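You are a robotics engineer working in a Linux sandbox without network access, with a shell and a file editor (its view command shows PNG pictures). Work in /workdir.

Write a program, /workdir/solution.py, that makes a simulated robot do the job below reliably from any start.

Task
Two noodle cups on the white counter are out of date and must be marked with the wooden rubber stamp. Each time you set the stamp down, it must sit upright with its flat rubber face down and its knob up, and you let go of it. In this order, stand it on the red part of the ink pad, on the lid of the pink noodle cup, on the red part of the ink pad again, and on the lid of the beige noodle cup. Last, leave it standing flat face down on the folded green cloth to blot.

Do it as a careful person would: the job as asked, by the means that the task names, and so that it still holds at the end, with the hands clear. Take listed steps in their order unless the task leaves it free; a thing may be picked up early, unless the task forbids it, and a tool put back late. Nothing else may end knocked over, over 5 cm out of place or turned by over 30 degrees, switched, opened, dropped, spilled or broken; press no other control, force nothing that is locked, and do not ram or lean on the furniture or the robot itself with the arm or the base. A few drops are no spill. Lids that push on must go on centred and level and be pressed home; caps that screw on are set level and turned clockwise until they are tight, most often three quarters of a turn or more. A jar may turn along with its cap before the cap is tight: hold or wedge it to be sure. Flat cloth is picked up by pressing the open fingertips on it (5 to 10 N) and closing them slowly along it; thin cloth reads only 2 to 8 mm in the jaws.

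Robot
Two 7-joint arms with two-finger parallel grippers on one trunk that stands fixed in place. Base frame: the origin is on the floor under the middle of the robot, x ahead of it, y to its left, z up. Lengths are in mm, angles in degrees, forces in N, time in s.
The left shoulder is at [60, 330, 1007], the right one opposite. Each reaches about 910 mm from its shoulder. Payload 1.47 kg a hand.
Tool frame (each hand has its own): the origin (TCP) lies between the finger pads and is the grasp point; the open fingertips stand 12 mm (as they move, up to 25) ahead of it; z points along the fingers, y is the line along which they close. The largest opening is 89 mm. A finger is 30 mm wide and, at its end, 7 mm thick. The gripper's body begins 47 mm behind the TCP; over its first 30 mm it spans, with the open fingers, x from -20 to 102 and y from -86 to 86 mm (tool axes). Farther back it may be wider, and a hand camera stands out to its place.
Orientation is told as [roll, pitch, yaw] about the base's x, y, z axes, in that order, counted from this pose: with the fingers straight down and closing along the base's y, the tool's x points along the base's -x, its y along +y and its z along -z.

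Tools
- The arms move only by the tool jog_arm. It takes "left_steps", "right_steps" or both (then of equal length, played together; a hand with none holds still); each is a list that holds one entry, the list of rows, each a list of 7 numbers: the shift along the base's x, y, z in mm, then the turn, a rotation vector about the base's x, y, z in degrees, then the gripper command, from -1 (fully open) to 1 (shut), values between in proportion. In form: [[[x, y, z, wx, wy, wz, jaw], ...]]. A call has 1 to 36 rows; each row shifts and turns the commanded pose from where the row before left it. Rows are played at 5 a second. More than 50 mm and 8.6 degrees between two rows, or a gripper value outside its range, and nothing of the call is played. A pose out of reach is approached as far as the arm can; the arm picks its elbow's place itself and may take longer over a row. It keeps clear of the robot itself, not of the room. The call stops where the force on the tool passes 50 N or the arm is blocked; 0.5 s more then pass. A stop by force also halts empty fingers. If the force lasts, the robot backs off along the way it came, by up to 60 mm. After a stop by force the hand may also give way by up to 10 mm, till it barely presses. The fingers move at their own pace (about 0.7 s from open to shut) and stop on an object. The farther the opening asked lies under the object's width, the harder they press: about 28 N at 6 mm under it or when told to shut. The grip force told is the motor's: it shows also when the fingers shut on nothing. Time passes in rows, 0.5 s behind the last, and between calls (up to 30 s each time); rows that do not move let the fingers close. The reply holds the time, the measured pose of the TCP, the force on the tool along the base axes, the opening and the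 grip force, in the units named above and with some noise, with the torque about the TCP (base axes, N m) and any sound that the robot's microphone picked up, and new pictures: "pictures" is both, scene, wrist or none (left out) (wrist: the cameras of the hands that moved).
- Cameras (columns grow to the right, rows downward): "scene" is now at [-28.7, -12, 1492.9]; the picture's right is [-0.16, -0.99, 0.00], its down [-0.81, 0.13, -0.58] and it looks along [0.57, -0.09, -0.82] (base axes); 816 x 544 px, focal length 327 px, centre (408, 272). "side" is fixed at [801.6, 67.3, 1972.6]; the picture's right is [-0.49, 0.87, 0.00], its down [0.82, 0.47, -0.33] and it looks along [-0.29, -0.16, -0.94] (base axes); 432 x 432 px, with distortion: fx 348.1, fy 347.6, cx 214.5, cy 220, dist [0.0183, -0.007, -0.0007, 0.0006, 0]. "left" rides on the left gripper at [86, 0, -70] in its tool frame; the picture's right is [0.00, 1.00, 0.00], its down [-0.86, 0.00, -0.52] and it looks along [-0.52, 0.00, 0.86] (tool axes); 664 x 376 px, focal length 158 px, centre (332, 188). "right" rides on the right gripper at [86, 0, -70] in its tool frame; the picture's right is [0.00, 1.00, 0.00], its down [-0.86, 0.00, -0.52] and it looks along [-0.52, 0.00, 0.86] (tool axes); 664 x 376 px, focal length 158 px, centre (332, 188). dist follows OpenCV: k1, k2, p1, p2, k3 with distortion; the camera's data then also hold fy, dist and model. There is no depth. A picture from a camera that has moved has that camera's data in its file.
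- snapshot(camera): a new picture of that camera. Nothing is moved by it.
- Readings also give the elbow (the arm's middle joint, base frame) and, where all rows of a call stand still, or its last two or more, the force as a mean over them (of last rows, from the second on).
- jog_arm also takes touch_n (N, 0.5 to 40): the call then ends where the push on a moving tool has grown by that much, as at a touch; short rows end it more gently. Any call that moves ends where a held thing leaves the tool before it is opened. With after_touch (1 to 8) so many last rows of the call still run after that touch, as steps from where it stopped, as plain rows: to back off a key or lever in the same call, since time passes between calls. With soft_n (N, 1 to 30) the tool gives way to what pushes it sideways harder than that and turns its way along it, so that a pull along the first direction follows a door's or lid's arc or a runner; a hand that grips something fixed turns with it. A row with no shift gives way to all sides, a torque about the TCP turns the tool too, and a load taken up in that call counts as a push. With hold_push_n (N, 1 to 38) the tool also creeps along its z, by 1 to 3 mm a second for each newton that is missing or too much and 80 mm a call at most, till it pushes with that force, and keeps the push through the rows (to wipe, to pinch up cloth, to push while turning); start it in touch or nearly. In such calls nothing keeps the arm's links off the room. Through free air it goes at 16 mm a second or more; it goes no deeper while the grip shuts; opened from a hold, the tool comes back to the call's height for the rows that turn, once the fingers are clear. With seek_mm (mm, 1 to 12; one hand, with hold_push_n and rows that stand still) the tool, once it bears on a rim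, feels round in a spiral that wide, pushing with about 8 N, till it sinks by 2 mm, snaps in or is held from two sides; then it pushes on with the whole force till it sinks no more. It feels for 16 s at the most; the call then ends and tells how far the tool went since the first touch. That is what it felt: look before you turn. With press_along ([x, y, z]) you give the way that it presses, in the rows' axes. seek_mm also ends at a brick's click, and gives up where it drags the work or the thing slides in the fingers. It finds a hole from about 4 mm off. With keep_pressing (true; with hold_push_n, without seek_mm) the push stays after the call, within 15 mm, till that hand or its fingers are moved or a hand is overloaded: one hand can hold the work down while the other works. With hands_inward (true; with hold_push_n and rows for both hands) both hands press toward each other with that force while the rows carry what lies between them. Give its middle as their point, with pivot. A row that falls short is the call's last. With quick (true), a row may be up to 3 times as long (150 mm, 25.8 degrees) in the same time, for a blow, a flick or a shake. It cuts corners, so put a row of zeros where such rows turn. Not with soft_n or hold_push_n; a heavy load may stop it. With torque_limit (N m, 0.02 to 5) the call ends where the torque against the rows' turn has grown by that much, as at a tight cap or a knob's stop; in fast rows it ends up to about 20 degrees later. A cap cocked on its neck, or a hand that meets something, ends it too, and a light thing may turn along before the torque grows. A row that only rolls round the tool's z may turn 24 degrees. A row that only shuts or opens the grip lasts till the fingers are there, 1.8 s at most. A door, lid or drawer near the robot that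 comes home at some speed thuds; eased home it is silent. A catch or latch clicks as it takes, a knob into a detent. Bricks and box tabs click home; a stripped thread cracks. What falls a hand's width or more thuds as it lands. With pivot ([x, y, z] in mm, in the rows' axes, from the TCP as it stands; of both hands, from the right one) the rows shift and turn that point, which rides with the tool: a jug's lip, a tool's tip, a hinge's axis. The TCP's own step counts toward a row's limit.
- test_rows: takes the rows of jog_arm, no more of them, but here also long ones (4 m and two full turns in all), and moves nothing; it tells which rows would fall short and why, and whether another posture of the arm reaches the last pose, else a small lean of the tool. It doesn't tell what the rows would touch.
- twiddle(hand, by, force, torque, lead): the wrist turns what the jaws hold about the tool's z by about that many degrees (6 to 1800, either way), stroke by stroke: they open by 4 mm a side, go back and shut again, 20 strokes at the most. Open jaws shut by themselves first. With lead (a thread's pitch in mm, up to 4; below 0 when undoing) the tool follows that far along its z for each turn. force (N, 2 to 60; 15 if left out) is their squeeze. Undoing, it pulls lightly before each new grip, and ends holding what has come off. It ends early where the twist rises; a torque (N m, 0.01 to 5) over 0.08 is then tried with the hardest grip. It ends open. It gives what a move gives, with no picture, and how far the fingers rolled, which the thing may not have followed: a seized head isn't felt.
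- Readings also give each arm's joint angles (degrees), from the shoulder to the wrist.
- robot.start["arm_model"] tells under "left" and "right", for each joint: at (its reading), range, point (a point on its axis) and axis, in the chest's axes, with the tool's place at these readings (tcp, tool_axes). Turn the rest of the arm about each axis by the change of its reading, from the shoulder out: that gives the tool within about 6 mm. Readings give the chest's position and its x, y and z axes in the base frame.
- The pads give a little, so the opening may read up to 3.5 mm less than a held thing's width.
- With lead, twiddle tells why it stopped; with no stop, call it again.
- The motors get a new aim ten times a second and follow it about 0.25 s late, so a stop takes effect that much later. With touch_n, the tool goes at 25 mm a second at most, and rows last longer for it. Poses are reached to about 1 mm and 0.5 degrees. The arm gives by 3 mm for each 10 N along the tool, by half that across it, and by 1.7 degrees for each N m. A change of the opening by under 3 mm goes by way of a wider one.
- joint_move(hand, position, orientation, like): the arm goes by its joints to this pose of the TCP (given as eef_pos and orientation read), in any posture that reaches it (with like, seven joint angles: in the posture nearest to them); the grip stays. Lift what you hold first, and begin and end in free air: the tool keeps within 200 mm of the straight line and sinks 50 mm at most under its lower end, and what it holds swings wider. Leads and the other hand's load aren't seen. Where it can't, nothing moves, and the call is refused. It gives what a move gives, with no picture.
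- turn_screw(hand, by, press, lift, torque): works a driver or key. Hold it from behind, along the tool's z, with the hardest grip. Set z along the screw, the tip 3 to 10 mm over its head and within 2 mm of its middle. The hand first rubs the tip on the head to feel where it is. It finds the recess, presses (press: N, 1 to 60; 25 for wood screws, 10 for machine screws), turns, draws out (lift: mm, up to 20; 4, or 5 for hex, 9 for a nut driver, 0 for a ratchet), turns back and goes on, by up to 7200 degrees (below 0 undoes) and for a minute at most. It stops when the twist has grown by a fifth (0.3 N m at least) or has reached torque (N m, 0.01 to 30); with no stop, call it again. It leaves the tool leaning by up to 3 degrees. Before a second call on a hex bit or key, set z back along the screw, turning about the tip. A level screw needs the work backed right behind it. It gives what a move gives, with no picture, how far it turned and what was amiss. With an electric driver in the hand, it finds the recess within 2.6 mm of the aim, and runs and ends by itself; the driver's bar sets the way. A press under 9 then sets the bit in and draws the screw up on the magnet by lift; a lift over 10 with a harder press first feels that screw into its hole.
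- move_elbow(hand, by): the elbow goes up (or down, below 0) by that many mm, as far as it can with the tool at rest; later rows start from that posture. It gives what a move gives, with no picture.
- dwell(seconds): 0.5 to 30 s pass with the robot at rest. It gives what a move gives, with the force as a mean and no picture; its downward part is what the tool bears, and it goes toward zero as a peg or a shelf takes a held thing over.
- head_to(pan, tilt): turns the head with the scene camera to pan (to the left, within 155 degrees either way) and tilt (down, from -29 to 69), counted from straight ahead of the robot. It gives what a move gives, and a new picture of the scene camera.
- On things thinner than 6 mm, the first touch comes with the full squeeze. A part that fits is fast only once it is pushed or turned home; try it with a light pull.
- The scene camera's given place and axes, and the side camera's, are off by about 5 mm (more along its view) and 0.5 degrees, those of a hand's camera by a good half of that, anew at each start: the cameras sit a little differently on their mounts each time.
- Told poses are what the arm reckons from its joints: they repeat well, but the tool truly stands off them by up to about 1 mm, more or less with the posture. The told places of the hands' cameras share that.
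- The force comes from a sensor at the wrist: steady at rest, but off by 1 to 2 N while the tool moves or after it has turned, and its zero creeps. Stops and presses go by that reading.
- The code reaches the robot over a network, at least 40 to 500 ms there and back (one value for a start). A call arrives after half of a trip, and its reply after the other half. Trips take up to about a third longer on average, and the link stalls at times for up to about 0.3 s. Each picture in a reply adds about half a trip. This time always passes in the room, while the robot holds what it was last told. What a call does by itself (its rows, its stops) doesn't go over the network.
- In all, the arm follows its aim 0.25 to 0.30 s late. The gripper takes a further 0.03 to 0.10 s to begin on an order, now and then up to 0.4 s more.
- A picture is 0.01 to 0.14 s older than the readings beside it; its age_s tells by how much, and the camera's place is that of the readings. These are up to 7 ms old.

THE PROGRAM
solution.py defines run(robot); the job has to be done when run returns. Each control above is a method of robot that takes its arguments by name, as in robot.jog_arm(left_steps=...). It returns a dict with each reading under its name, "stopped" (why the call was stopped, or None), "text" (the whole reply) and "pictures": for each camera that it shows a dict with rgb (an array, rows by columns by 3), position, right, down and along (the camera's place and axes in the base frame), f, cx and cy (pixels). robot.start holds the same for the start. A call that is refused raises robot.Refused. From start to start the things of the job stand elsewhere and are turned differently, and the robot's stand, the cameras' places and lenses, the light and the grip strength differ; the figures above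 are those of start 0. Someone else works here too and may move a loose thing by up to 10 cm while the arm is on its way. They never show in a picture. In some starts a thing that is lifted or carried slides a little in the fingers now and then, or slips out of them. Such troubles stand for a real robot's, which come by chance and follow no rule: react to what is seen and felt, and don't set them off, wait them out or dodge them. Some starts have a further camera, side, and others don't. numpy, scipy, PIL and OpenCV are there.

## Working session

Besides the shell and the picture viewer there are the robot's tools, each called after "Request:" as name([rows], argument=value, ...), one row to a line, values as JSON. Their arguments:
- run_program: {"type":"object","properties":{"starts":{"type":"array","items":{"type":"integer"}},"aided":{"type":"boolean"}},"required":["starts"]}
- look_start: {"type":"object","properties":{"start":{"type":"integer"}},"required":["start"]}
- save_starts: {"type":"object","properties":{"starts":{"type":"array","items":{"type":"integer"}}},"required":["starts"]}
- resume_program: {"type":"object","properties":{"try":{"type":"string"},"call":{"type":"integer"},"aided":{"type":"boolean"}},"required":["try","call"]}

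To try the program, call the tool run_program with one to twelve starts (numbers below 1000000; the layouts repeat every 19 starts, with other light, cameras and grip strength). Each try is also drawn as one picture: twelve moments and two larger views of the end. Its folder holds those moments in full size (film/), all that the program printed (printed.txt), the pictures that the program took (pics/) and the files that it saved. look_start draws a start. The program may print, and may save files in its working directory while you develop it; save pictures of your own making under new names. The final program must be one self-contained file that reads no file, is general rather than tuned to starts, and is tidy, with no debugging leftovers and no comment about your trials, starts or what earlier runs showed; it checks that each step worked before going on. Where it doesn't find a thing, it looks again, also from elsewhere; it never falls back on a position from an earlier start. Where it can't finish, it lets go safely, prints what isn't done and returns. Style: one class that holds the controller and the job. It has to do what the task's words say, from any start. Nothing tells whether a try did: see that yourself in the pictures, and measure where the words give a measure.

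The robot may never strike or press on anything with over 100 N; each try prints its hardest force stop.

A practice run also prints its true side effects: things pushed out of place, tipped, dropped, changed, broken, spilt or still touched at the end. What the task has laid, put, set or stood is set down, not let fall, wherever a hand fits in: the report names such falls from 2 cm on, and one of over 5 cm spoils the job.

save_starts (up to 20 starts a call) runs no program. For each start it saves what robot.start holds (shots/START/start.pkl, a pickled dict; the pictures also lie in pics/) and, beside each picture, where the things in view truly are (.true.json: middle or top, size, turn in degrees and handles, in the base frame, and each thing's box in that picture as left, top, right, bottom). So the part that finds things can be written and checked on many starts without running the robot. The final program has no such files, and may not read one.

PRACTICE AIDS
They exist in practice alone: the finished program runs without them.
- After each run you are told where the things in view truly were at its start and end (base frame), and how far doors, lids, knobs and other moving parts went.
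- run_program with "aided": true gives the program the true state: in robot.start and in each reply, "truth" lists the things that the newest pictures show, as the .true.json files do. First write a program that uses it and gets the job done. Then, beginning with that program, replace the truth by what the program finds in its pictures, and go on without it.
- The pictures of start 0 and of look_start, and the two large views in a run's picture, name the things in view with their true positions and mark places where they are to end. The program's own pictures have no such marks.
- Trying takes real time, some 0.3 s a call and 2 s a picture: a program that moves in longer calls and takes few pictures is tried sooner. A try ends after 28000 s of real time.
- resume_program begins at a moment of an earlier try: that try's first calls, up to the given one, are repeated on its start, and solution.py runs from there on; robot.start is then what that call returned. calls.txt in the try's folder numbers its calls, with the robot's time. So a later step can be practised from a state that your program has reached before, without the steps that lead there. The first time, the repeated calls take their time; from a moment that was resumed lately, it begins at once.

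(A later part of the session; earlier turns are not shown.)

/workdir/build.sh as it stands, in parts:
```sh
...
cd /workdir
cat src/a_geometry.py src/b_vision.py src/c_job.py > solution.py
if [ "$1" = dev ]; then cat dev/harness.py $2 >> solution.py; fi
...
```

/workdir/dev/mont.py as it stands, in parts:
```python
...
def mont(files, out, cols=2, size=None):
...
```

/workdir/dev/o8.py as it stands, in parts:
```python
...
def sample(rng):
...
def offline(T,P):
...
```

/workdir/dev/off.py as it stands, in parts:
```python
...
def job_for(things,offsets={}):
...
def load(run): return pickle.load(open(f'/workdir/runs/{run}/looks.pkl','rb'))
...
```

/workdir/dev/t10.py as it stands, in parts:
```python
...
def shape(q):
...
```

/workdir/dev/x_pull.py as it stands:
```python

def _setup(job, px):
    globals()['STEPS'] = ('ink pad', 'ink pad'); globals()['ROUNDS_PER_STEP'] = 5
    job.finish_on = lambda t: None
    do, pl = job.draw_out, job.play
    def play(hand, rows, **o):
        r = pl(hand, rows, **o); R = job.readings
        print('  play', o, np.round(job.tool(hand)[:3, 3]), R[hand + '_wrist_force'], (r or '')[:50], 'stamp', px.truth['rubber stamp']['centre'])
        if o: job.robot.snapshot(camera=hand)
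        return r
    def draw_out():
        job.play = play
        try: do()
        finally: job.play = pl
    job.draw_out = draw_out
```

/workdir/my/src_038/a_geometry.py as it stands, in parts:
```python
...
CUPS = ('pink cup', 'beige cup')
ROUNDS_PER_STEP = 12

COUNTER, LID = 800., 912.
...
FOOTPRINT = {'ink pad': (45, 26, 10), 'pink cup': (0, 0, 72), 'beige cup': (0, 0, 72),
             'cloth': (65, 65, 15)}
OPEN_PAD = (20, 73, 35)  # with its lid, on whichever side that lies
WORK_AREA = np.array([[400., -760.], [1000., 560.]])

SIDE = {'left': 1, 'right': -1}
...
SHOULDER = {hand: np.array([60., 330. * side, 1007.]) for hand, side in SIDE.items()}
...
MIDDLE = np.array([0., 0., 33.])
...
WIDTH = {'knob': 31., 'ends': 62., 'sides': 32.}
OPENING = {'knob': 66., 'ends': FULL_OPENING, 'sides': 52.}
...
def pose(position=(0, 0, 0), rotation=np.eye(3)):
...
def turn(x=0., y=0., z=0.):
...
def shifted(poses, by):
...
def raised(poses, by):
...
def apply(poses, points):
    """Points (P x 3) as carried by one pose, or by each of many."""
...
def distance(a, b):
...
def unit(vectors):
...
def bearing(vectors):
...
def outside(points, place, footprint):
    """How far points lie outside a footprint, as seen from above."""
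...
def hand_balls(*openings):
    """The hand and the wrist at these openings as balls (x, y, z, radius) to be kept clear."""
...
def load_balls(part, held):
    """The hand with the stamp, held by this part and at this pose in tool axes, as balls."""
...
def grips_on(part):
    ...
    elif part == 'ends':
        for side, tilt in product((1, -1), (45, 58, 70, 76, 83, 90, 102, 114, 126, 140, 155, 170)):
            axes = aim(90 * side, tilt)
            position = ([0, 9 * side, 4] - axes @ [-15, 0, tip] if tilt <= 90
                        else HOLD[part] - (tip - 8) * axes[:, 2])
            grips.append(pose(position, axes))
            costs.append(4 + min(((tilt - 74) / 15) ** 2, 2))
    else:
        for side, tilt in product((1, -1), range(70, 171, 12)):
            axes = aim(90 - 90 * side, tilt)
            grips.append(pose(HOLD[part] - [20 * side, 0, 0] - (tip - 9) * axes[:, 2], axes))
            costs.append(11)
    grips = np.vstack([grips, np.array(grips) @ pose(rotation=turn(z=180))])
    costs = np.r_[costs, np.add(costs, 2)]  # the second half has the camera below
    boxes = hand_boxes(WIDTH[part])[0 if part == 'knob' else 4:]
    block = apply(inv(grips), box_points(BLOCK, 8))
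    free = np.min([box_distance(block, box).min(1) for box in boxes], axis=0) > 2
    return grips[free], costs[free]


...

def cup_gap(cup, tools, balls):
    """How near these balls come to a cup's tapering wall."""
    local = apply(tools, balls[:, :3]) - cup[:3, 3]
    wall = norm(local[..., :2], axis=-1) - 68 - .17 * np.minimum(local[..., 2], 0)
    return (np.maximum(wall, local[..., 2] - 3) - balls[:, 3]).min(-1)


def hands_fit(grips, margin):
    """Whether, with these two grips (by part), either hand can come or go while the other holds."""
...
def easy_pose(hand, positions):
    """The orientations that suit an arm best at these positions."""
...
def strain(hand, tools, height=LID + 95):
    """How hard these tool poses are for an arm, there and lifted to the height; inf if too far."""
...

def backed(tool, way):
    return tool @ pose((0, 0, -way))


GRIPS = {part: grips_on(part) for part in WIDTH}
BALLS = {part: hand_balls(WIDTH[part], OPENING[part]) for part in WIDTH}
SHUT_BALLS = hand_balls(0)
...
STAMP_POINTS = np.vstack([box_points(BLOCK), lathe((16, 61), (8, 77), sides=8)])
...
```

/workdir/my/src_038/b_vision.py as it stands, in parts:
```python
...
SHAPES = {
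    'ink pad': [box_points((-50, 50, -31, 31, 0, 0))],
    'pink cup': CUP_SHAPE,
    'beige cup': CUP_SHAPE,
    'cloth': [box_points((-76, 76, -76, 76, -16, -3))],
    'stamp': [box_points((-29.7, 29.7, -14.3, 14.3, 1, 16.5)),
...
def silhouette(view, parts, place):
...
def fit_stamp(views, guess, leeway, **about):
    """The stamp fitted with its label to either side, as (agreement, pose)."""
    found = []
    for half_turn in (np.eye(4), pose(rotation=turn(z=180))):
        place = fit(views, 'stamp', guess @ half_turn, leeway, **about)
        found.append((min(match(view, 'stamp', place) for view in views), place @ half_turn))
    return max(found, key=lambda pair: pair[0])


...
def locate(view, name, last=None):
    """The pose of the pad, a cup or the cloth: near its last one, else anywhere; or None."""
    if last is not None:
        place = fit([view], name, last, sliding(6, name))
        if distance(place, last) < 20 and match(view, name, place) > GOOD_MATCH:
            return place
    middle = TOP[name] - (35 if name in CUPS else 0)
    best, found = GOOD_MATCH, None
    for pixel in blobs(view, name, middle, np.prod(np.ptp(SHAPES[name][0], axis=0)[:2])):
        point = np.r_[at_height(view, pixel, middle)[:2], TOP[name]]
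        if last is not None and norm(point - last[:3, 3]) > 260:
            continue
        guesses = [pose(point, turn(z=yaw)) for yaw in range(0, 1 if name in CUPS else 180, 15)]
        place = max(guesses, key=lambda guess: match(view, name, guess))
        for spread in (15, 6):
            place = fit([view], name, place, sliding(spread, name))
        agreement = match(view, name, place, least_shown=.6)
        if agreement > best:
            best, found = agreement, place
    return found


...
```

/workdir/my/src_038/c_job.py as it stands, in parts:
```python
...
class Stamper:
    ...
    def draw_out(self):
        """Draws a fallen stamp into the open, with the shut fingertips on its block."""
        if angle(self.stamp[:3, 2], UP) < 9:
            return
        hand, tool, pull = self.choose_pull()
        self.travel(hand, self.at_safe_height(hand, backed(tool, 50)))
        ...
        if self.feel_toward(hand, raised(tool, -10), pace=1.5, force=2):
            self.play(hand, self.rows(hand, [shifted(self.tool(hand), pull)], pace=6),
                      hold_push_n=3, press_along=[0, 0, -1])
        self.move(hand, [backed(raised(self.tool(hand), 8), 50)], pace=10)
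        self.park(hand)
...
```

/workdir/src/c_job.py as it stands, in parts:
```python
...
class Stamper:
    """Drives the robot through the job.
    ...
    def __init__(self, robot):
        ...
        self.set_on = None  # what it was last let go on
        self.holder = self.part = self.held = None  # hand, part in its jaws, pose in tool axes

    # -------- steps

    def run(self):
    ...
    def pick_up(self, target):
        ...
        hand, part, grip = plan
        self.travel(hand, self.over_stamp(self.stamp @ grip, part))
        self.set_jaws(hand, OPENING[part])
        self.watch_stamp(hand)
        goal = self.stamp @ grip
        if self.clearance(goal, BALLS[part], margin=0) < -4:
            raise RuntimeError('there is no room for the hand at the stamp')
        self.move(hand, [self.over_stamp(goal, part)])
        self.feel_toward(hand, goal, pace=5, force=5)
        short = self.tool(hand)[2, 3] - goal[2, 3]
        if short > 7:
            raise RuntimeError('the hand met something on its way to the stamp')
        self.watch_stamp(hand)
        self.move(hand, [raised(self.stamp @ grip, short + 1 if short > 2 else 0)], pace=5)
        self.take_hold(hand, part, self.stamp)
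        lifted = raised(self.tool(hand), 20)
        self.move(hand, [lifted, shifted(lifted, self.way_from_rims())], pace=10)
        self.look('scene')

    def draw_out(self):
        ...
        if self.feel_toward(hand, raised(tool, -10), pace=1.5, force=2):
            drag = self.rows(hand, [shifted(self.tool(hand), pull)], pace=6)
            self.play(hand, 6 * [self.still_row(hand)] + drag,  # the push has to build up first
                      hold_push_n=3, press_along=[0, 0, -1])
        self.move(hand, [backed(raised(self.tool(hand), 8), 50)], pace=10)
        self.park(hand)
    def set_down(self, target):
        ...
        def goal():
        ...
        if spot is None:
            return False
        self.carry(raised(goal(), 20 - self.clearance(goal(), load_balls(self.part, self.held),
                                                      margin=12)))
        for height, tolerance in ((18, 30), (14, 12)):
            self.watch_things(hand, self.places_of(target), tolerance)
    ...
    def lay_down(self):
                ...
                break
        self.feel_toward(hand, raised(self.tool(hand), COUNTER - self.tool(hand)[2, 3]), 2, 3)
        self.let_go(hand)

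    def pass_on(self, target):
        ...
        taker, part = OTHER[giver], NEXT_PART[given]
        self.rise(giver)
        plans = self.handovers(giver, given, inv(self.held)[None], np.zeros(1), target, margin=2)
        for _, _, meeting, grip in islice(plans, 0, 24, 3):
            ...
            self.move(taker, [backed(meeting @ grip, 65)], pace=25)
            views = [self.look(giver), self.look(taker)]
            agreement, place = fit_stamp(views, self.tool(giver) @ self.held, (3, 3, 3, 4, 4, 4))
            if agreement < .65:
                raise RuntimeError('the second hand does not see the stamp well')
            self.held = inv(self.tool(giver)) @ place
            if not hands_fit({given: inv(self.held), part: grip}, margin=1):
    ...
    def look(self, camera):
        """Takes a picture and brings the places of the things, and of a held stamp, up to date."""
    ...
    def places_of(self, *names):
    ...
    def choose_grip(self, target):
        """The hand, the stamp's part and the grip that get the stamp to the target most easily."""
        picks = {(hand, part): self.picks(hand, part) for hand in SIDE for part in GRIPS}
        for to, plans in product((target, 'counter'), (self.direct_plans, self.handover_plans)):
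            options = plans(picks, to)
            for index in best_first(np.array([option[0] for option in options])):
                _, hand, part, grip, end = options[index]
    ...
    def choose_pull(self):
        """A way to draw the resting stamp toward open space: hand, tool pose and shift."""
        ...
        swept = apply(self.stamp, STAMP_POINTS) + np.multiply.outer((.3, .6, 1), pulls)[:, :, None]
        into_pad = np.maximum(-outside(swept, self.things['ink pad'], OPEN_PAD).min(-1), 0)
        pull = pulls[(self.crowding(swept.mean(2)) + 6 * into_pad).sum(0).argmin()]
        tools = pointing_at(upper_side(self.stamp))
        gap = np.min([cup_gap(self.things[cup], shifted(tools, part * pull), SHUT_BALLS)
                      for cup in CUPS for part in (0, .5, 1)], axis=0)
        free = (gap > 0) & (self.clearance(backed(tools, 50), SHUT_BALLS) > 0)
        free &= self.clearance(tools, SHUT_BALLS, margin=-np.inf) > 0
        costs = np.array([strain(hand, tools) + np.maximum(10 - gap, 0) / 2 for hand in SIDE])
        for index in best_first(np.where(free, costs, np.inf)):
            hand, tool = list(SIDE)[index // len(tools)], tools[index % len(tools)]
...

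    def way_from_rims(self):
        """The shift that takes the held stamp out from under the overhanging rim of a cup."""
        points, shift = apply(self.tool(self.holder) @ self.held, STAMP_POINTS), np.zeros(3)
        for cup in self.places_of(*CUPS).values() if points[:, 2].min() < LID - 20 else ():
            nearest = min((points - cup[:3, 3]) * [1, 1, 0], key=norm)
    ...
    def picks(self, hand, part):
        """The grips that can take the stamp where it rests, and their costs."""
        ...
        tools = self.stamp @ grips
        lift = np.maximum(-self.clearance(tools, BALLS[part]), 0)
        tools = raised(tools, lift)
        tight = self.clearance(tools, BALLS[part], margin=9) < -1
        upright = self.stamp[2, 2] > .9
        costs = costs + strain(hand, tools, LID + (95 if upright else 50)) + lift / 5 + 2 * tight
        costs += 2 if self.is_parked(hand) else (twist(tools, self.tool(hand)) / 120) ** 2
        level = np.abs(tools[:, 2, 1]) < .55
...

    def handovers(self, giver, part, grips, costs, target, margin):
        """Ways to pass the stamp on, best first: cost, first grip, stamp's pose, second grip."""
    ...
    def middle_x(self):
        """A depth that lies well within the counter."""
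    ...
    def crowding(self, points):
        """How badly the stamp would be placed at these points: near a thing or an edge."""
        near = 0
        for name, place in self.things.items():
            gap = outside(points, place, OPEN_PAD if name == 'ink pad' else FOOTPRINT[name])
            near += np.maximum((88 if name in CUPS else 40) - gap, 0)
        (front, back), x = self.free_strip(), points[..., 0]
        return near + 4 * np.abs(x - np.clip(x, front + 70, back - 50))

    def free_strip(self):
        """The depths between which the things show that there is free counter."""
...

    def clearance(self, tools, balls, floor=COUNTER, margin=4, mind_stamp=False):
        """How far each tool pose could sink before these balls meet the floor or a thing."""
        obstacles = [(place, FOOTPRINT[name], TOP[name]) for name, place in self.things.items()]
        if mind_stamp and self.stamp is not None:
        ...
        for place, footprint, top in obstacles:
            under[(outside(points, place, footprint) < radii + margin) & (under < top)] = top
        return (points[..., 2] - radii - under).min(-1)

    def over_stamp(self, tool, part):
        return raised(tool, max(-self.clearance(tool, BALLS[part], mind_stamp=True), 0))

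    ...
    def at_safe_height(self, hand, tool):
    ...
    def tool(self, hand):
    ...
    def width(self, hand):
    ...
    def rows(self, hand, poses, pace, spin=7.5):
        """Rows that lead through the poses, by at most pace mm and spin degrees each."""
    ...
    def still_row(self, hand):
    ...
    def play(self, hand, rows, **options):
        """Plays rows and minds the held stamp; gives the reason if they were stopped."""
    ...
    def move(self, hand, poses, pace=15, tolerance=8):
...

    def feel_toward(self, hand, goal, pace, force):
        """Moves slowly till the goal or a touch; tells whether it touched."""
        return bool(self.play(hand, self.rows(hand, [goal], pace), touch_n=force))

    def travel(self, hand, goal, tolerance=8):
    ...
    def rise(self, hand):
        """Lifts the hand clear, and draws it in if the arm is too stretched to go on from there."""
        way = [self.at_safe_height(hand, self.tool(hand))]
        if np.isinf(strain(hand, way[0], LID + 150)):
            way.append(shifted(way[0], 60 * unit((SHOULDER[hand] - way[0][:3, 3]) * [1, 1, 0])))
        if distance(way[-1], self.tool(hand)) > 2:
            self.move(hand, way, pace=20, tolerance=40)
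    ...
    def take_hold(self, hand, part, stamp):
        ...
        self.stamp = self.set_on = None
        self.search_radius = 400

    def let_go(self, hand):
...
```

```bash
cd /workdir && grep -E "hold_push|inspect|choose_" runs/041_start5/out.txt | cut -c1-170 | head -16
```

```text
 240.5 #20 inspect [] True | knob [ 653. -444.  815.] tilt 110 yaw 47 err [-1.  3.  0.] true tilt 108 yaw 47.0 cpu 2.9
 240.5 #20 choose_grip ['ink pad']  cpu 11.9
 240.5 #21 choose_pull [] right tilt 45 head 60 at [ 678. -433.  884.] pull [ -0. -75.   0.] cpu 0.2
  play {'hold_push_n': 3, 'press_along': [0, 0, -1]} [ 678. -509.  867.] [0.2, 0.2, 0.4]  stamp [669.0, -432.0, 822.0]
 290.1 #46 inspect [] True | knob [ 653. -444.  815.] tilt 110 yaw 47 err [-2.  3.  0.] true tilt 108 yaw 47.0 cpu 3.1
 290.1 #46 choose_grip ['ink pad']  cpu 11.7
 290.1 #47 choose_pull [] right tilt 45 head 60 at [ 678. -433.  884.] pull [ -0. -75.   0.] cpu 0.2
  play {'hold_push_n': 3, 'press_along': [0, 0, -1]} [ 678. -508.  867.] [-0.3, 0.2, 0.2]  stamp [669.0, -432.0, 822.0]
 338.6 #72 inspect [] True | knob [ 654. -444.  815.] tilt 110 yaw 48 err [-1.  3.  0.] true tilt 108 yaw 48.0 cpu 2.8
 338.6 #72 choose_grip ['ink pad']  cpu 12.4
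 338.6 #73 choose_pull [] right tilt 45 head 60 at [ 679. -432.  884.] pull [ -0. -75.   0.] cpu 0.2
  play {'hold_push_n': 3, 'press_along': [0, 0, -1]} [ 679. -508.  866.] [0.2, 0.2, -0.1]  stamp [669.0, -432.0, 822.0]
 387.1 #98 inspect [] True | knob [ 654. -444.  815.] tilt 110 yaw 49 err [-1.  3.  0.] true tilt 108 yaw 48.0 cpu 3.5
 387.1 #98 choose_grip ['ink pad']  cpu 12.6
 387.1 #99 choose_pull [] right tilt 45 head 60 at [ 679. -432.  884.] pull [ -0. -75.   0.] cpu 0.2
  play {'hold_push_n': 3, 'press_along': [0, 0, -1]} [ 679. -508.  865.] [-0.2, 0.5, -0.2]  stamp [669.0, -432.0, 822.0]
```

```bash
cd /workdir && python3 - <<'E'
def edit(p,*pairs):
    s=open(p).read()
    for a,b in pairs:
        assert s.count(a)==1,a
        s=s.replace(a,b)
    open(p,'w').write(s)
edit('src/c_job.py',
("""            drag = self.rows(hand, [shifted(self.tool(hand), pull)], pace=6)
            self.play(hand, 6 * [self.still_row(hand)] + drag,  # the push has to build up first
                      hold_push_n=3, press_along=[0, 0, -1])
""","""            self.play(hand, self.rows(hand, [shifted(self.tool(hand), pull)], pace=6),
                      hold_push_n=3, press_along=[0, 0, -1])
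"""),
("""        for to, plans in product((target, 'counter'), (self.direct_plans, self.handover_plans)):
            options = plans(picks, to)
""","""        kinds = (self.direct_plans, self.handover_plans)
        for to, plans in (*product((target, 'counter'), kinds), (None, self.lifting_plans)):
            options = plans(picks, to)
"""),
('''    def handovers(self, giver''','''    def lifting_plans(self, picks, _):
        """Grips that only get the stamp out, to be laid down in the open and taken anew."""
        point = np.array([self.middle_x(), 0, LID + 90])
        return [(cost, hand, part, grip, pose(point, easy_pose(hand, point)))
                for (hand, part), choice in picks.items() for grip, cost in zip(*choice)]

    def handovers(self, giver'''),
("""        into_pad = np.maximum(-outside(swept, self.things['ink pad'], OPEN_PAD).min(-1), 0)
""","""        into_pad = np.maximum(-self.gap_to('ink pad', swept).min(-1), 0)
"""),
('''        near = 0
        for name, place in self.things.items():
            gap = outside(points, place, OPEN_PAD if name == 'ink pad' else FOOTPRINT[name])
            near += np.maximum((88 if name in CUPS else 40) - gap, 0)
''','''        near = sum(np.maximum((88 if name in CUPS else 40) - self.gap_to(name, points), 0)
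                   for name in self.things)
'''),
('''    def free_strip(self):''','''    def gap_to(self, name, points):
        """How far points lie beside a thing; the pad's open lid counts with it."""
        places = self.things[name] @ np.array([np.eye(4), PAD_LID][:1 + (name == 'ink pad')])
        return np.min([outside(points, place, FOOTPRINT[name]) for place in places], axis=0)

    def free_strip(self):'''),
)
edit('src/a_geometry.py',
("OPEN_PAD = (20, 73, 35)  # with its lid, on whichever side that lies\n",""),
("for side, tilt in product((1, -1), range(70, 171, 12)):","for side, tilt in product((1, -1), range(34, 171, 12)):"),
("""    grips = np.vstack([grips, np.array(grips) @ pose(rotation=turn(z=180))])""","""    grips = np.vstack([grips, np.array(grips) @ HALF_TURN])"""),
("""GRIPS = {part""","""HALF_TURN = pose(rotation=turn(z=180))
PAD_LID = pose((0, 72, 0))  # where the open lid lies, in the pad's frame
GRIPS = {part"""),
)
edit('src/b_vision.py',
("for half_turn in (np.eye(4), pose(rotation=turn(z=180))):","for half_turn in (np.eye(4), HALF_TURN):"),
("""            best, found = agreement, place
    return found
""",'''            best, found = agreement, turned_to_lid(view, place) if name == 'ink pad' else place
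    return found


def turned_to_lid(view, pad):
    """Of the two poses that fit the red pad, the one that also fits its black lid."""
    def darkness(place):
        return (silhouette(view, SHAPES['ink pad'], place @ PAD_LID) * (view['value'] < .5)).sum()

    return max((pad, pad @ HALF_TURN), key=darkness)
'''))
E
./build.sh; cd dev; cat > o12.py <<'E'
# lid side on all layouts; drawn for checking
from off import *
import glob
ims=[]; P={}
for r in sorted(glob.glob('/workdir/runs/03[34]_start1*')+glob.glob('/workdir/runs/02[016]_start1*')):
    s=int(r.split('start')[1])%19; j=job_for({}); v=look(j,sorted(glob.glob(r+'/pics/*_scene.png'))[2])
    p=j.things['ink pad']; P.setdefault(s,[]).append(p)
    d=[int((silhouette(v,SHAPES['ink pad'],q@PAD_LID)*(v['value']<.5)).sum()) for q in (p,p@HALF_TURN)]
    print(s,round(bearing(p[:,1])),d,end=' | ')
pickle.dump({s:v[0] for s,v in P.items()},open('pads.pkl','wb'))
E
python3 o12.py
```

```text
1384 solution.py
6 -9 [763, 114] | 7 -155 [968, 0] | 8 -8 [591, 62] | 9 168 [547, 0] | 10 174 [427, 0] | 11 -87 [776, 0] | 12 158 [506, 0] | 13 -9 [469, 38] | 14 -55 [482, 0] | 15 102 [552, 0] | 16 89 [965, 0] | 17 -34 [324, 30] | 18 106 [904, 0] | 0 39 [623, 14] | 1 3 [129, 57] | 2 157 [418, 0] | 3 -41 [473, 18] | 4 180 [556, 0] | 5 180 [593, 1] | 6 -8 [722, 127] | 7 -156 [1024, 0] | 8 -7 [576, 41] | 9 169 [232, 0] | 10 173 [409, 0] | 11 -88 [624, 0] | 12 157 [715, 0] | 13 -9 [663, 81] | 14 -56 [870, 0] | 15 102 [599, 0] | 16 87 [773, 0] | 17 -32 [353, 34] | 18 105 [573, 0] | 0 43 [384, 0] | 2 157 [562, 0] | 3 -42 [908, 48] | 1 4 [645, 103] | 4 -179 [557, 0] | 5 -177 [988, 0] | 6 -7 [717, 82] | 7 -155 [861, 0] | 8 -8 [620, 52] | 9 168 [636, 0] | 10 172 [635, 0] | 11 -89 [905, 0] | 12 159 [660, 0] | 13 -9 [593, 70] | 14 -55 [605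, 0] | 
```

```bash
cd /workdir; cd dev; cat > o13.py <<'E'
# Monte-Carlo with ideal pulls: rounds until the stamp can be taken. argv: N old|new
import sys, off
if sys.argv[2]=='old':
    exec(''.join(open(f'/workdir/my/src_038/{f}').read() for f in ('a_geometry.py','b_vision.py','c_job.py')),off.__dict__)
import o6, pickle, numpy as np
from off import *
pads=pickle.load(open('pads.pkl','rb')); old=o6.things_of
def things_of(s):
    T=old(s)
    if T['ink pad'][:3,1]@pads[s][:3,1]<0: T['ink pad']=T['ink pad']@pose(rotation=turn(z=180))
    return T
o6.things_of=things_of
from o8 import sample, offline
rng=np.random.default_rng(1); res=[]
while len(res)<int(sys.argv[1]):
    s,T,P,end,touch=sample(rng)
    if outside(apply(P,STAMP_POINTS),T['ink pad']@pose((0,72,0)),(55,36,0)).min()<=0: continue
    j=offline(T,P); n=9
    for k in range(1 if end else 4):
        has=sum(len(j.picks(h,p)[1]) for h in SIDE for p in GRIPS)>0
        if has and (sys.argv[2]=='new' or j.choose_grip('ink pad')): n=k; break
        try: j.stamp=shifted(j.stamp,j.choose_pull()[2])
        except RuntimeError: break
    res.append((end,n))
    if n==9 and sys.argv[2]=='new': print(s,'end' if end else 'flat',apply(P,MIDDLE[None])[0,:2].round(),apply(j.stamp,MIDDLE[None])[0,:2].round(),end=' | ')
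res=np.array(res); print()
for e in (0,1): print(sys.argv[2],'end' if e else 'flat',[(n,int(((res[:,0]==e)&(res[:,1]==n)).sum())) for n in (0,1,2,3,9)])
E
(timeout 560 python3 o13.py 80 old > /tmp/old.txt 2>&1 &) ; timeout 560 python3 o13.py 80 new; wait; sleep 1; while pgrep -f "o13.py 80 old" >/dev/null; do sleep 3; done; cat /tmp/old.txt
```

```text
18 end [ 534. -348.] [ 534. -348.] | 1 end [ 667. -288.] [ 630. -223.] | 9 end [ 777. -201.] [ 777. -241.] | 15 flat [795.  24.] [601. -25.] | 18 end [ 792. -136.] [ 752. -136.] | 0 end [ 572. -466.] [ 572. -391.] | 2 end [799. -47.] [727. -28.] | 0 end [651.  44.] [586.   6.] | 15 flat [ 828. -328.] [ 828. -328.] | 16 end [ 785. -309.] [ 732. -362.] | 11 end [ 656. -437.] [ 618. -372.] | 7 end [676.  -3.] [623. -56.] | 15 flat [792.  59.] [792.  59.] | 14 flat [ 685. -425.] [ 685. -425.] | 1 end [ 741. -233.] [ 666. -233.] | 
new flat [(0, 38), (1, 16), (2, 1), (3, 0), (9, 4)]
new end [(0, 10), (1, 0), (2, 0), (3, 0), (9, 11)]

old flat [(0, 38), (1, 15), (2, 0), (3, 1), (9, 5)]
old end [(0, 10), (1, 0), (2, 0), (3, 0), (9, 11)]
```

```bash
cd /workdir/dev; cat > o14.py <<'E'
import sys
src=open('o13.py').read().split('rng=np.random')[0]; sys.argv=['',0,'new']; exec(src)
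import off
rng=np.random.default_rng(1); n=0; real=off.strain; tally={}
def count(j): return sum(len(j.picks(h,p)[1]) for h in SIDE for p in GRIPS)
while n<60:
    s,T,P,end,touch=sample(rng)
    if not end or outside(apply(P,STAMP_POINTS),T['ink pad']@pose((0,72,0)),(55,36,0)).min()<=0: continue
    n+=1; j=offline(T,P)
    if count(j): key='ok'
    else:
        off.strain=lambda h,t,height=0: real(h,t,0); low=count(j)>0
        off.strain=lambda h,t,height=0: np.zeros(t.shape[:-2]); far=count(j)>0; off.strain=real
        gap=min(norm(apply(P,MIDDLE[None])[0,:2]-T[c][:2,3]) for c in CUPS)
        key=f"low{int(low)} anyreach{int(far)} gap{int(gap//20*20)}"
    tally[key]=tally.get(key,0)+1
print(sorted(tally.items()))
E
python3 o14.py
```

```text
[('low0 anyreach0 gap100', 4), ('low0 anyreach0 gap60', 6), ('low0 anyreach0 gap80', 11), ('low0 anyreach1 gap100', 2), ('low0 anyreach1 gap140', 1), ('low0 anyreach1 gap200', 1), ('low0 anyreach1 gap240', 1), ('low1 anyreach1 gap120', 2), ('ok', 32)]
```

```bash
cd /workdir/dev; cat > o15.py <<'E'
import sys
src=open('o13.py').read().split('rng=np.random')[0]; sys.argv=['',0,'new']; exec(src)
rng=np.random.default_rng(1); n=0; tally={}
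def slant(j,h,p,way,margin,mint=0):
    g,c=GRIPS[p]; t=j.stamp@g
    lift=np.maximum(-j.clearance(t,BALLS[p],margin=-np.inf),0); t=raised(t,lift)
    ok=(lift<9)&np.isfinite(strain(h,t,LID+50))&(np.abs(t[:,2,1])<.55); t=t[ok]
    if not len(t): return 0
    k=Stamper.__new__(Stamper); k.things={a:b for a,b in j.things.items() if a not in CUPS}; k.stamp=None
    gap=np.min([cup_gap(j.things[c],backed(t,w),BALLS[p]) for c in CUPS for w in (0,way/2)],axis=0)
    return int(((gap>margin)&(j.clearance(backed(t,way),BALLS[p])>0)&(k.clearance(t,BALLS[p])>-1)).sum())
while n<200:
    s,T,P,end,touch=sample(rng)
    if outside(apply(P,STAMP_POINTS),T['ink pad']@pose((0,72,0)),(55,36,0)).min()<=0: continue
    n+=1; j=offline(T,P)
    now=sum(len(j.picks(h,p)[1]) for h in SIDE for p in GRIPS)>0
    r=[1,now]+[now or sum(slant(j,h,p,w,m) for h in SIDE for p in GRIPS)>0 for w,m in ((50,2),(70,0))]
    tally[end]=tally.get(end,0)+np.array(r,int)
print(tally)
E
python3 o15.py
```

```text
{True: array([55, 29, 39, 42]), False: array([145,  81,  93,  96])}
```

```bash
cd /workdir && python3 - <<'E'
def edit(p,*pairs):
    s=open(p).read()
    for a,b in pairs:
        assert s.count(a)==1,a
        s=s.replace(a,b)
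    open(p,'w').write(s)
edit('src/c_job.py',
("""        kinds = (self.direct_plans, self.handover_plans)
        for to, plans in (*product((target, 'counter'), kinds), (None, self.lifting_plans)):
""","""        for to, plans in product((target, 'counter'), (self.direct_plans, self.handover_plans)):
"""),
('''    def lifting_plans(self, picks, _):
        """Grips that only get the stamp out, to be laid down in the open and taken anew."""
        point = np.array([self.middle_x(), 0, LID + 90])
        return [(cost, hand, part, grip, pose(point, easy_pose(hand, point)))
                for (hand, part), choice in picks.items() for grip, cost in zip(*choice)]

''',''),
# pick up
("""        self.travel(hand, self.over_stamp(self.stamp @ grip, part))
""","""        self.travel(hand, self.over_stamp(self.stamp @ grip, part))
"""),
("""        goal = self.stamp @ grip
        if self.clearance(goal, BALLS[part], margin=0) < -4:
            raise RuntimeError('there is no room for the hand at the stamp')
        self.move(hand, [self.over_stamp(goal, part)])
        self.feel_toward(hand, goal, pace=5, force=5)
        short = self.tool(hand)[2, 3] - goal[2, 3]
        if short > 7:
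""","""        goal = self.stamp @ grip
        entry = self.entry(goal, part)
        if min(self.clearance(goal, BALLS[part], margin=0, tapered=True),
               self.clearance(entry, BALLS[part], margin=0)) < -4:
            raise RuntimeError('there is no room for the hand at the stamp')
        self.move(hand, [self.over_stamp(goal, part)])
        self.feel_toward(hand, entry, goal, pace=5, force=5)
        short = self.tool(hand)[2, 3] - goal[2, 3]
        if distance(self.tool(hand), goal) > 8:
"""),
("""        lifted = raised(self.tool(hand), 20)
        self.move(hand, [lifted, shifted(lifted, self.way_from_rims())], pace=10)
""","""        lifted = raised(shifted(self.tool(hand), (entry - goal)[:3, 3]), 20)
        self.move(hand, [lifted, shifted(lifted, self.way_from_rims(lifted))], pace=10)
"""),
('''    def way_from_rims(self):
        """The shift that takes the held stamp out from under the overhanging rim of a cup."""
        points, shift = apply(self.tool(self.holder) @ self.held, STAMP_POINTS), np.zeros(3)
''','''    def way_from_rims(self, tool):
        """The shift that takes the held stamp out from under the overhanging rim of a cup."""
        points, shift = apply(tool @ self.held, STAMP_POINTS), np.zeros(3)
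'''),
("COUNTER - self.tool(hand)[2, 3]), 2, 3)","COUNTER - self.tool(hand)[2, 3]),\n                         pace=2, force=3)"),
('''    def feel_toward(self, hand, goal, pace, force):
        """Moves slowly till the goal or a touch; tells whether it touched."""
        return bool(self.play(hand, self.rows(hand, [goal], pace), touch_n=force))
''','''    def feel_toward(self, hand, *poses, pace, force):
        """Moves slowly through the poses, or till a touch; tells whether it touched."""
        return bool(self.play(hand, self.rows(hand, poses, pace), touch_n=force))
'''),
# pull
("""        gap = np.min([cup_gap(self.things[cup], shifted(tools, part * pull), SHUT_BALLS)
                      for cup in CUPS for part in (0, .5, 1)], axis=0)
        free = (gap > 0) & (self.clearance(backed(tools, 50), SHUT_BALLS) > 0)
        free &= self.clearance(tools, SHUT_BALLS, margin=-np.inf) > 0
        costs = np.array([strain(hand, tools) + np.maximum(10 - gap, 0) / 2 for hand in SIDE])
""","""        ways = np.array([shifted(tools, part * pull) for part in (0, .5, 1)])
        free, roomy = (self.clearance(ways, SHUT_BALLS, margin=margin, tapered=True).min(0) > 0
                       for margin in (0, 8))
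        free &= self.clearance(backed(tools, 50), SHUT_BALLS) > 0
        costs = np.array([strain(hand, tools) + 3 * ~roomy for hand in SIDE])
"""),
# picks
("""        lift = np.maximum(-self.clearance(tools, BALLS[part]), 0)
        tools = raised(tools, lift)
        tight = self.clearance(tools, BALLS[part], margin=9) < -1
        upright = self.stamp[2, 2] > .9
        costs = costs + strain(hand, tools, LID + (95 if upright else 50)) + lift / 5 + 2 * tight
""","""        lift = np.maximum(-self.clearance(tools, BALLS[part], tapered=True), 0)
        tools = raised(tools, lift)
        entries = self.entry(tools, part)
        for poses, margin, penalty in ((tools, 9, 2), (tools, 4, 6), (entries, 4, np.inf)):
            tight = self.clearance(poses, BALLS[part], margin=margin) < -1
            costs = costs + np.where(tight, penalty, 0)
        upright = self.stamp[2, 2] > .9
        costs += strain(hand, tools, LID + (95 if upright else 50)) + lift / 5
"""),
('''    def clearance(self, tools, balls, floor=COUNTER, margin=4, mind_stamp=False):
        """How far each tool pose could sink before these balls meet the floor or a thing."""
''','''    def clearance(self, tools, balls, floor=COUNTER, margin=4, mind_stamp=False, tapered=False):
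        """How far each tool pose could sink before these balls meet the floor or a thing.

        The space under the rim of a cup counts as free only if tapered is set.
        """
'''),
("""            under[(outside(points, place, footprint) < radii + margin) & (under < top)] = top
""","""            gap = outside(points, place, footprint) - radii
            if tapered and top == LID:
                gap += .22 * np.maximum(LID - points[..., 2], 0)
            under[(gap < margin) & (under < top)] = top
"""),
('''    def over_stamp(self, tool, part):
''','''    def entry(self, tools, part):
        """Where the hand can go up and down: at these poses, or behind them if a rim is above."""
        return backed(tools, 60 * (self.clearance(tools, BALLS[part], margin=2) < -20))

    def over_stamp(self, tool, part):
        tool = self.entry(tool, part)
'''),
("""        way = [self.at_safe_height(hand, self.tool(hand))]
        if np.isinf(strain(hand, way[0], LID + 150)):
            way.append(shifted(way[0], 60 * unit((SHOULDER[hand] - way[0][:3, 3]) * [1, 1, 0])))
""","""        entry = self.entry(self.tool(hand), min(WIDTH, key=lambda part: abs(
            OPENING[part] - self.width(hand))))
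        top = self.at_safe_height(hand, entry)
        way = [entry, top]
        if np.isinf(strain(hand, top, LID + 150)):
            way.append(shifted(top, 60 * unit((SHOULDER[hand] - top[:3, 3]) * [1, 1, 0])))
"""),
)
# entry takes the balls, so that rise can give those of the present opening
s=open('src/c_job.py').read()
s=s.replace("def entry(self, tools, part):","def entry(self, tools, balls):").replace("60 * (self.clearance(tools, BALLS[part], margin=2) < -20)","60 * (self.clearance(tools, balls, margin=2) < -20)")
s=s.replace("self.entry(goal, part)","self.entry(goal, BALLS[part])").replace("self.entry(tools, part)","self.entry(tools, BALLS[part])").replace("self.entry(tool, part)","self.entry(tool, BALLS[part])")
s=s.replace("""self.entry(self.tool(hand), min(WIDTH, key=lambda part: abs(
            OPENING[part] - self.width(hand))))""","self.entry(self.tool(hand), hand_balls(self.width(hand)))")
open('src/c_job.py','w').write(s)
edit('src/a_geometry.py',
("range(34, 171, 12)","range(70, 171, 12)"),
('''def cup_gap(cup, tools, balls):
    """How near these balls come to a cup's tapering wall."""
    local = apply(tools, balls[:, :3]) - cup[:3, 3]
    wall = norm(local[..., :2], axis=-1) - 68 - .17 * np.minimum(local[..., 2], 0)
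    return (np.maximum(wall, local[..., 2] - 3) - balls[:, 3]).min(-1)


''',''),
("""def backed(tool, way):
    return tool @ pose((0, 0, -way))
""","""def backed(tools, way):
    return shifted(tools, -np.expand_dims(way, -1) * tools[..., :3, 2])
"""))
E
./build.sh; awk 'length>100 {print FILENAME": "FNR}' src/*.py; cd dev; timeout 500 python3 o13.py 80 new
```

```text
1389 solution.py
18 end [ 534. -348.] [ 534. -348.] | 1 end [ 667. -288.] [ 630. -223.] | 9 end [ 777. -201.] [ 777. -241.] | 18 end [ 792. -136.] [ 752. -136.] | 0 end [ 572. -466.] [ 572. -391.] | 2 end [799. -47.] [727. -28.] | 15 flat [ 828. -328.] [ 828. -328.] | 16 end [ 785. -309.] [ 732. -362.] | 7 end [676.  -3.] [623. -56.] | 15 flat [792.  59.] [792.  59.] | 14 flat [ 685. -425.] [ 685. -425.] | 1 end [ 741. -233.] [ 666. -233.] | 
new flat [(0, 44), (1, 10), (2, 1), (3, 1), (9, 3)]
new end [(0, 12), (1, 0), (2, 0), (3, 0), (9, 9)]
```

```bash
cd /workdir && python3 - <<'E'
def edit(p,*pairs):
    s=open(p).read()
    for a,b in pairs:
        assert s.count(a)==1,a
        s=s.replace(a,b)
    open(p,'w').write(s)
edit('src/c_job.py',
("""        lifted = raised(shifted(self.tool(hand), (entry - goal)[:3, 3]), 20)
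        self.move(hand, [lifted, shifted(lifted, self.way_from_rims(lifted))], pace=10)
""","""        lifted = raised(self.tool(hand), 20)
        self.move(hand, [lifted, shifted(lifted, self.way_from_rims())], pace=10)
"""),
('''    def way_from_rims(self, tool):
        """The shift that takes the held stamp out from under the overhanging rim of a cup."""
        points, shift = apply(tool @ self.held, STAMP_POINTS), np.zeros(3)
        for cup in self.places_of(*CUPS).values() if points[:, 2].min() < LID - 20 else ():
''','''    def way_from_rims(self):
        """The shift that takes hand and stamp out from under the overhanging rim of a cup."""
        points = apply(self.tool(self.holder), load_balls(self.part, self.held)[:, :3])
        points, shift = points[points[:, 2] < LID - 15], np.zeros(3)
        for cup in self.places_of(*CUPS).values() if len(points) else ():
'''))
E
./build.sh dev dev/x_pull.py; grep -n "joint_move" runs/039_start17/calls.txt | head -5
```

```text
1480 solution.py
1:1 3.1 s joint_move
3:3 6.5 s joint_move
41:41 50.8 s joint_move
61:61 78.4 s joint_move
83:83 121.2 s joint_move
```

Request:
resume_program(try="039_start5", call=165, aided=true)

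```text
start 5: the program ran to its end; ended at 278 s after 52 calls; force stops 0; side effects: noodles was pushed out of place; picture: runs/042_start5/film.png
truly, at the start (base frame, mm): rubber stamp middle [603.0, -12.0, 839.0], turned 124.0 degrees; ink pad top [651.0, -165.0, 814.0], turned 92.0 degrees; prawn noodle cup middle [720.0, 45.0, 856.0], turned -91.0 degrees; mushroom noodle cup middle [597.0, -330.0, 856.0], turned -147.0 degrees; folded cleaning cloth middle [570.0, 333.0, 810.0], turned 136.0 degrees
truly, at the end (base frame, mm): rubber stamp middle [649.0, -163.0, 853.0], turned -79.0 degrees; ink pad top [651.0, -165.0, 814.0], turned 92.0 degrees; prawn noodle cup middle [720.0, 45.0, 856.0], turned -91.0 degrees; mushroom noodle cup middle [660.0, -342.0, 856.0], turned -163.0 degrees; folded cleaning cloth middle [570.0, 333.0, 810.0], turned 136.0 degrees; ink pad middle [615.0, -166.0, 808.0], turned 92.0 degrees; print key middle [878.0, -136.0, 887.0], slid to -0.0 (shut 0.0, open 2.0); empty roll core middle [824.0, -245.0, 808.0], turned -150.0 degrees; sweets price key middle [878.0, -99.0, 887.0], slid to -0.0 (shut 0.0, open 2.0); rusk price key middle [878.0, -61.0, 887.0], slid to -0.0 (shut 0.0, open 2.0); biscuit price key middle [878.0, -24.0, 887.0], slid to -0.0 (shut 0.0, open 2.0); label printer middle [937.0, -80.0, 842.0], turned -90.0 degrees; left counter drawer middle [670.0, 60.0, 645.0], slid to 0.0 (shut 0.0, open 380.0); printer lid middle [1002.0, -80.0, 889.0], turned to -0.0 degrees (shut 0.0, open 105.0); old price card middle [840.0, -430.0, 800.0], turned -90.0 degrees; shop scale tare button middle [846.0, 160.0, 864.0], slid to -0.0 (shut 0.0, open 2.0)
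truly, parts that move: scan key slides from 0 (shut) to 2 (open) mm: -0 at the start, -0 to -0 on the way, -0 at the end; spray bottle trigger turns from 0 (shut) to 20 (open) degrees: -0 at the start, -0 to -0 on the way, -0 at the end; right counter drawer slides from 0 (shut) to 380 (open) mm: 0 at the start, 0 to 0 on the way, 0 at the end; print key slides from 0 (shut) to 2 (open) mm: -0 at the start, -0 to -0 on the way, -0 at the end; sweets price key slides from 0 (shut) to 2 (open) mm: -0 at the start, -0 to -0 on the way, -0 at the end; rusk price key slides from 0 (shut) to 2 (open) mm: -0 at the start, -0 to -0 on the way, -0 at the end; biscuit price key slides from 0 (shut) to 2 (open) mm: -0 at the start, -0 to -0 on the way, -0 at the end; printer lid turns from 0 (shut) to 105 (open) degrees: -0 at the start, -0 to -0 on the way, -0 at the end
Both cups are stamped and the stamp stands on the cloth.
```

Request:
resume_program(try="039_start17", call=61, aided=true)

```text
start 17: the program ran to its end; ended at 196 s after 96 calls; force stops 0; side effects: stamp tipped; picture: runs/043_start17/film.png
truly, at the start (base frame, mm): rubber stamp middle [607.0, -61.0, 839.0], turned 174.0 degrees; ink pad top [752.0, -62.0, 814.0], turned -124.0 degrees; prawn noodle cup middle [801.0, 120.0, 856.0], turned -2.0 degrees; mushroom noodle cup middle [714.0, -388.0, 856.0], turned -179.0 degrees; folded cleaning cloth middle [670.0, 388.0, 810.0], turned -10.0 degrees
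truly, at the end (base frame, mm): rubber stamp middle [679.0, -3.0, 822.0], turned -157.0 degrees; ink pad top [751.0, -62.0, 814.0], turned -124.0 degrees; prawn noodle cup middle [801.0, 120.0, 856.0], turned -2.0 degrees; mushroom noodle cup middle [714.0, -388.0, 856.0], turned -179.0 degrees; folded cleaning cloth middle [670.0, 388.0, 810.0], turned -10.0 degrees
truly, parts that move: left counter drawer slides from 0 (shut) to 380 (open) mm: 0 at the start, 0 to 0 on the way, 0 at the end; sweets price key slides from 0 (shut) to 2 (open) mm: -0 at the start, -0 to -0 on the way, -0 at the end; print key slides from 0 (shut) to 2 (open) mm: -0 at the start, -0 to -0 on the way, -0 at the end; rusk price key slides from 0 (shut) to 2 (open) mm: -0 at the start, -0 to -0 on the way, -0 at the end; biscuit price key slides from 0 (shut) to 2 (open) mm: -0 at the start, -0 to -0 on the way, -0 at the end; shop scale tare button slides from 0 (shut) to 2 (open) mm: -0 at the start, -0 to -0 on the way, -0 at the end; printer lid turns from 0 (shut) to 105 (open) degrees: -0 at the start, -0 to -0 on the way, -0 at the end
>ink pad: the second hand does not see the stamp well.
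>ink pad: the second hand does not see the stamp well.
>ink pad: the second hand does not see the stamp well.
>ink pad: the second hand does not see the stamp well.
>ink pad: the second hand does not see the stamp well.
Stopped: the stamp could not be stood on the ink pad. Not done: standing the stamp on the ink pad, then the in
```

```bash
cd /workdir && for r in 042_start5 043_start17; do grep -E "inspect|choose_[gp]|take_hold|  !|set_down|ERR (beige|pink) cup [2-9][0-9]" runs/$r/out.txt | cut -c1-150 | head -14; echo; done
```

```text
 240.0 #20 inspect [] True | knob [ 653. -444.  815.] tilt 110 yaw 46 err [-1.  3.  0.] true tilt 108 yaw 47.0 cpu 2.8
 240.0 #21 choose_grip ['ink pad'] right knob tilt 66 head 46 strain 3.7 cam 0.9 cpu 0.3
 253.6 #28 take_hold ['right', 'knob']  | knob [ 652. -446.  815.] tilt 110 yaw 46 err [-1. -1.  0.] true tilt 109 yaw 44.0 w 30.4 F [-0.5, -0.1, 0.1]
 277.5 #49 set_down ['ink pad'] True cpu 1.2

  99.5 #24 inspect [] True | knob [917. -22. 815.] tilt 110 yaw -161 err [-1. -2. -1.] true tilt 108 yaw -161.0 cpu 2.5
  99.5 #25 choose_grip ['ink pad'] right sides tilt 44 head 19 strain inf cam 0.7 cpu 1.8
 112.1 #33 take_hold ['right', 'sides']  | knob [918. -22. 815.] tilt 110 yaw -160 err [-1. -2.  0.] true tilt 109 yaw -161.0 w 30.0 F [0.1, 0.1, -0.1
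 113.3 #35 set_down ['ink pad'] False cpu 0.0
 130.7 #46 set_down ['ink pad'] False cpu 0.0
 143.3 #56 set_down ['ink pad'] False cpu 0.0
 155.5 #66 set_down ['ink pad'] False cpu 0.0
 168.1 #76 set_down ['ink pad'] False cpu 0.0
 180.3 #86 set_down ['cloth'] False cpu 0.0
 180.3 #86 set_down ['counter'] False cpu 0.0
```

```bash
cd /workdir; sed -n '/#33 take_hold/,/#56/p' runs/043_start17/out.txt | grep look | cut -c1-170; cd dev; python3 -c "
from mont import *
import glob
f=[x for x in sorted(glob.glob('../runs/043_start17/pics/*.png')) if 'scene' not in x]; print([x[-13:] for x in f[-12:]])
mont([cv2.imread(x)[40:376,130:530] for x in f[-11:-8]],'../my/a.png',3,1.2)"
```

```text
 113.3 #35 look ['scene'] clot ink  pink | knob [917. -22. 835.] tilt 110 yaw -160 err [-1. -2. -1.] true tilt 109 yaw -161.0 cpu 0.1
 124.3 #42 look ['right'] pink | knob [ 743.   93. 1039.] tilt 70 yaw 60 err [ 1. -2. -1.] true tilt 69 yaw 62.0 cpu 0.2
 124.3 #43 look ['left'] ink  pink | knob [ 743.   93. 1039.] tilt 70 yaw 60 err [ 1. -2. -1.] true tilt 69 yaw 62.0 cpu 0.1
 136.8 #52 look ['right'] clot pink | knob [ 742.   93. 1038.] tilt 70 yaw 60 err [ 0. -2. -2.] true tilt 69 yaw 62.0 cpu 0.2
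 136.8 #53 look ['left'] ink  pink | knob [ 742.   93. 1038.] tilt 70 yaw 60 err [ 0. -2. -2.] true tilt 69 yaw 62.0 cpu 0.1
['109_right.png', '113_right.png', '125_right.png', '/126_left.png', '137_right.png', '/138_left.png', '148_right.png', '/149_left.png', '160_right.png', '/161_left.png', '171_right.png', '/172_left.png']
```

View /workdir/my/a.png

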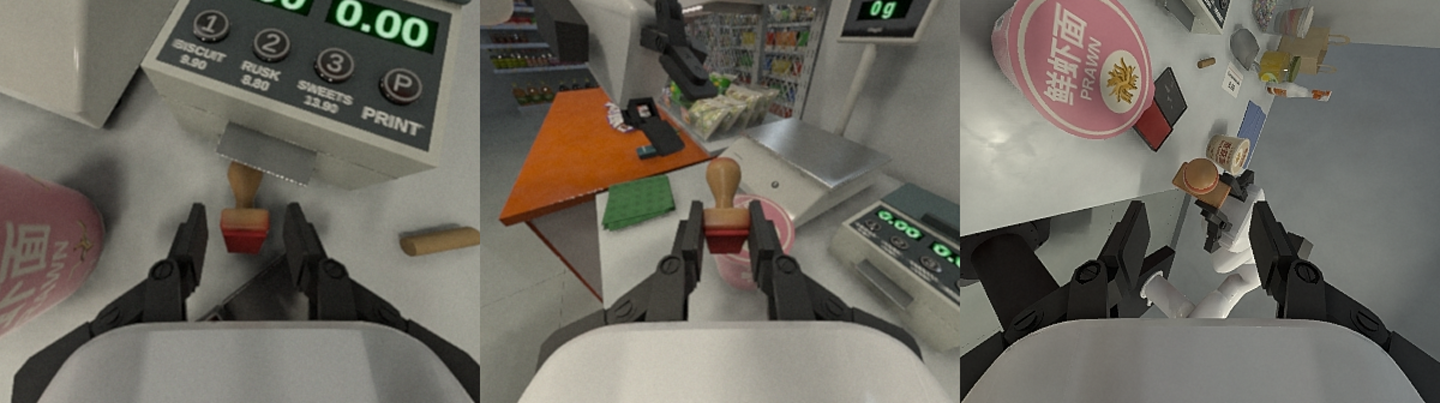

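```bash
cd /workdir && python3 - <<'E'
def edit(p,*pairs):
    s=open(p).read()
    for a,b in pairs:
        assert s.count(a)==1,a
        s=s.replace(a,b)
    open(p,'w').write(s)
edit('src/c_job.py',
("""            views = [self.look(giver), self.look(taker)]
            agreement, place = fit_stamp(views, self.tool(giver) @ self.held, (3, 3, 3, 4, 4, 4))
            if agreement < .65:
                raise RuntimeError('the second hand does not see the stamp well')
""","""            both = [self.look(giver), self.look(taker)]
            for views in (both, both[1:]):  # the first hand may see little but the rubber
                agreement, place = fit_stamp(views, self.tool(giver) @ self.held, 3 * [3] + 3 * [4])
                if agreement > .65:
                    break
            else:
                raise RuntimeError('the second hand does not see the stamp well')
"""),
("""        self.rise(giver)
        plans =""","""        if self.passes_tried == PASSES_PER_GRIP:
            return False
        self.rise(giver)
        plans ="""),
("""            return False
        self.travel(taker, start)
""","""            return False
        self.passes_tried += 1
        self.travel(taker, start)
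"""),
("""        self.search_radius = 400
""","""        self.search_radius, self.passes_tried = 400, 0
"""),
("""pose in tool axes

""","""pose in tool axes
        self.passes_tried = 0  # hand-overs begun from the present grip

"""))
edit('src/a_geometry.py',("ROUNDS_PER_STEP = 12\n","ROUNDS_PER_STEP, PASSES_PER_GRIP = 14, 3\n"))
E
./build.sh dev dev/x_pull.py; awk 'length>100 {print FILENAME": "FNR}' src/*.py
```

```text
1487 solution.py
```

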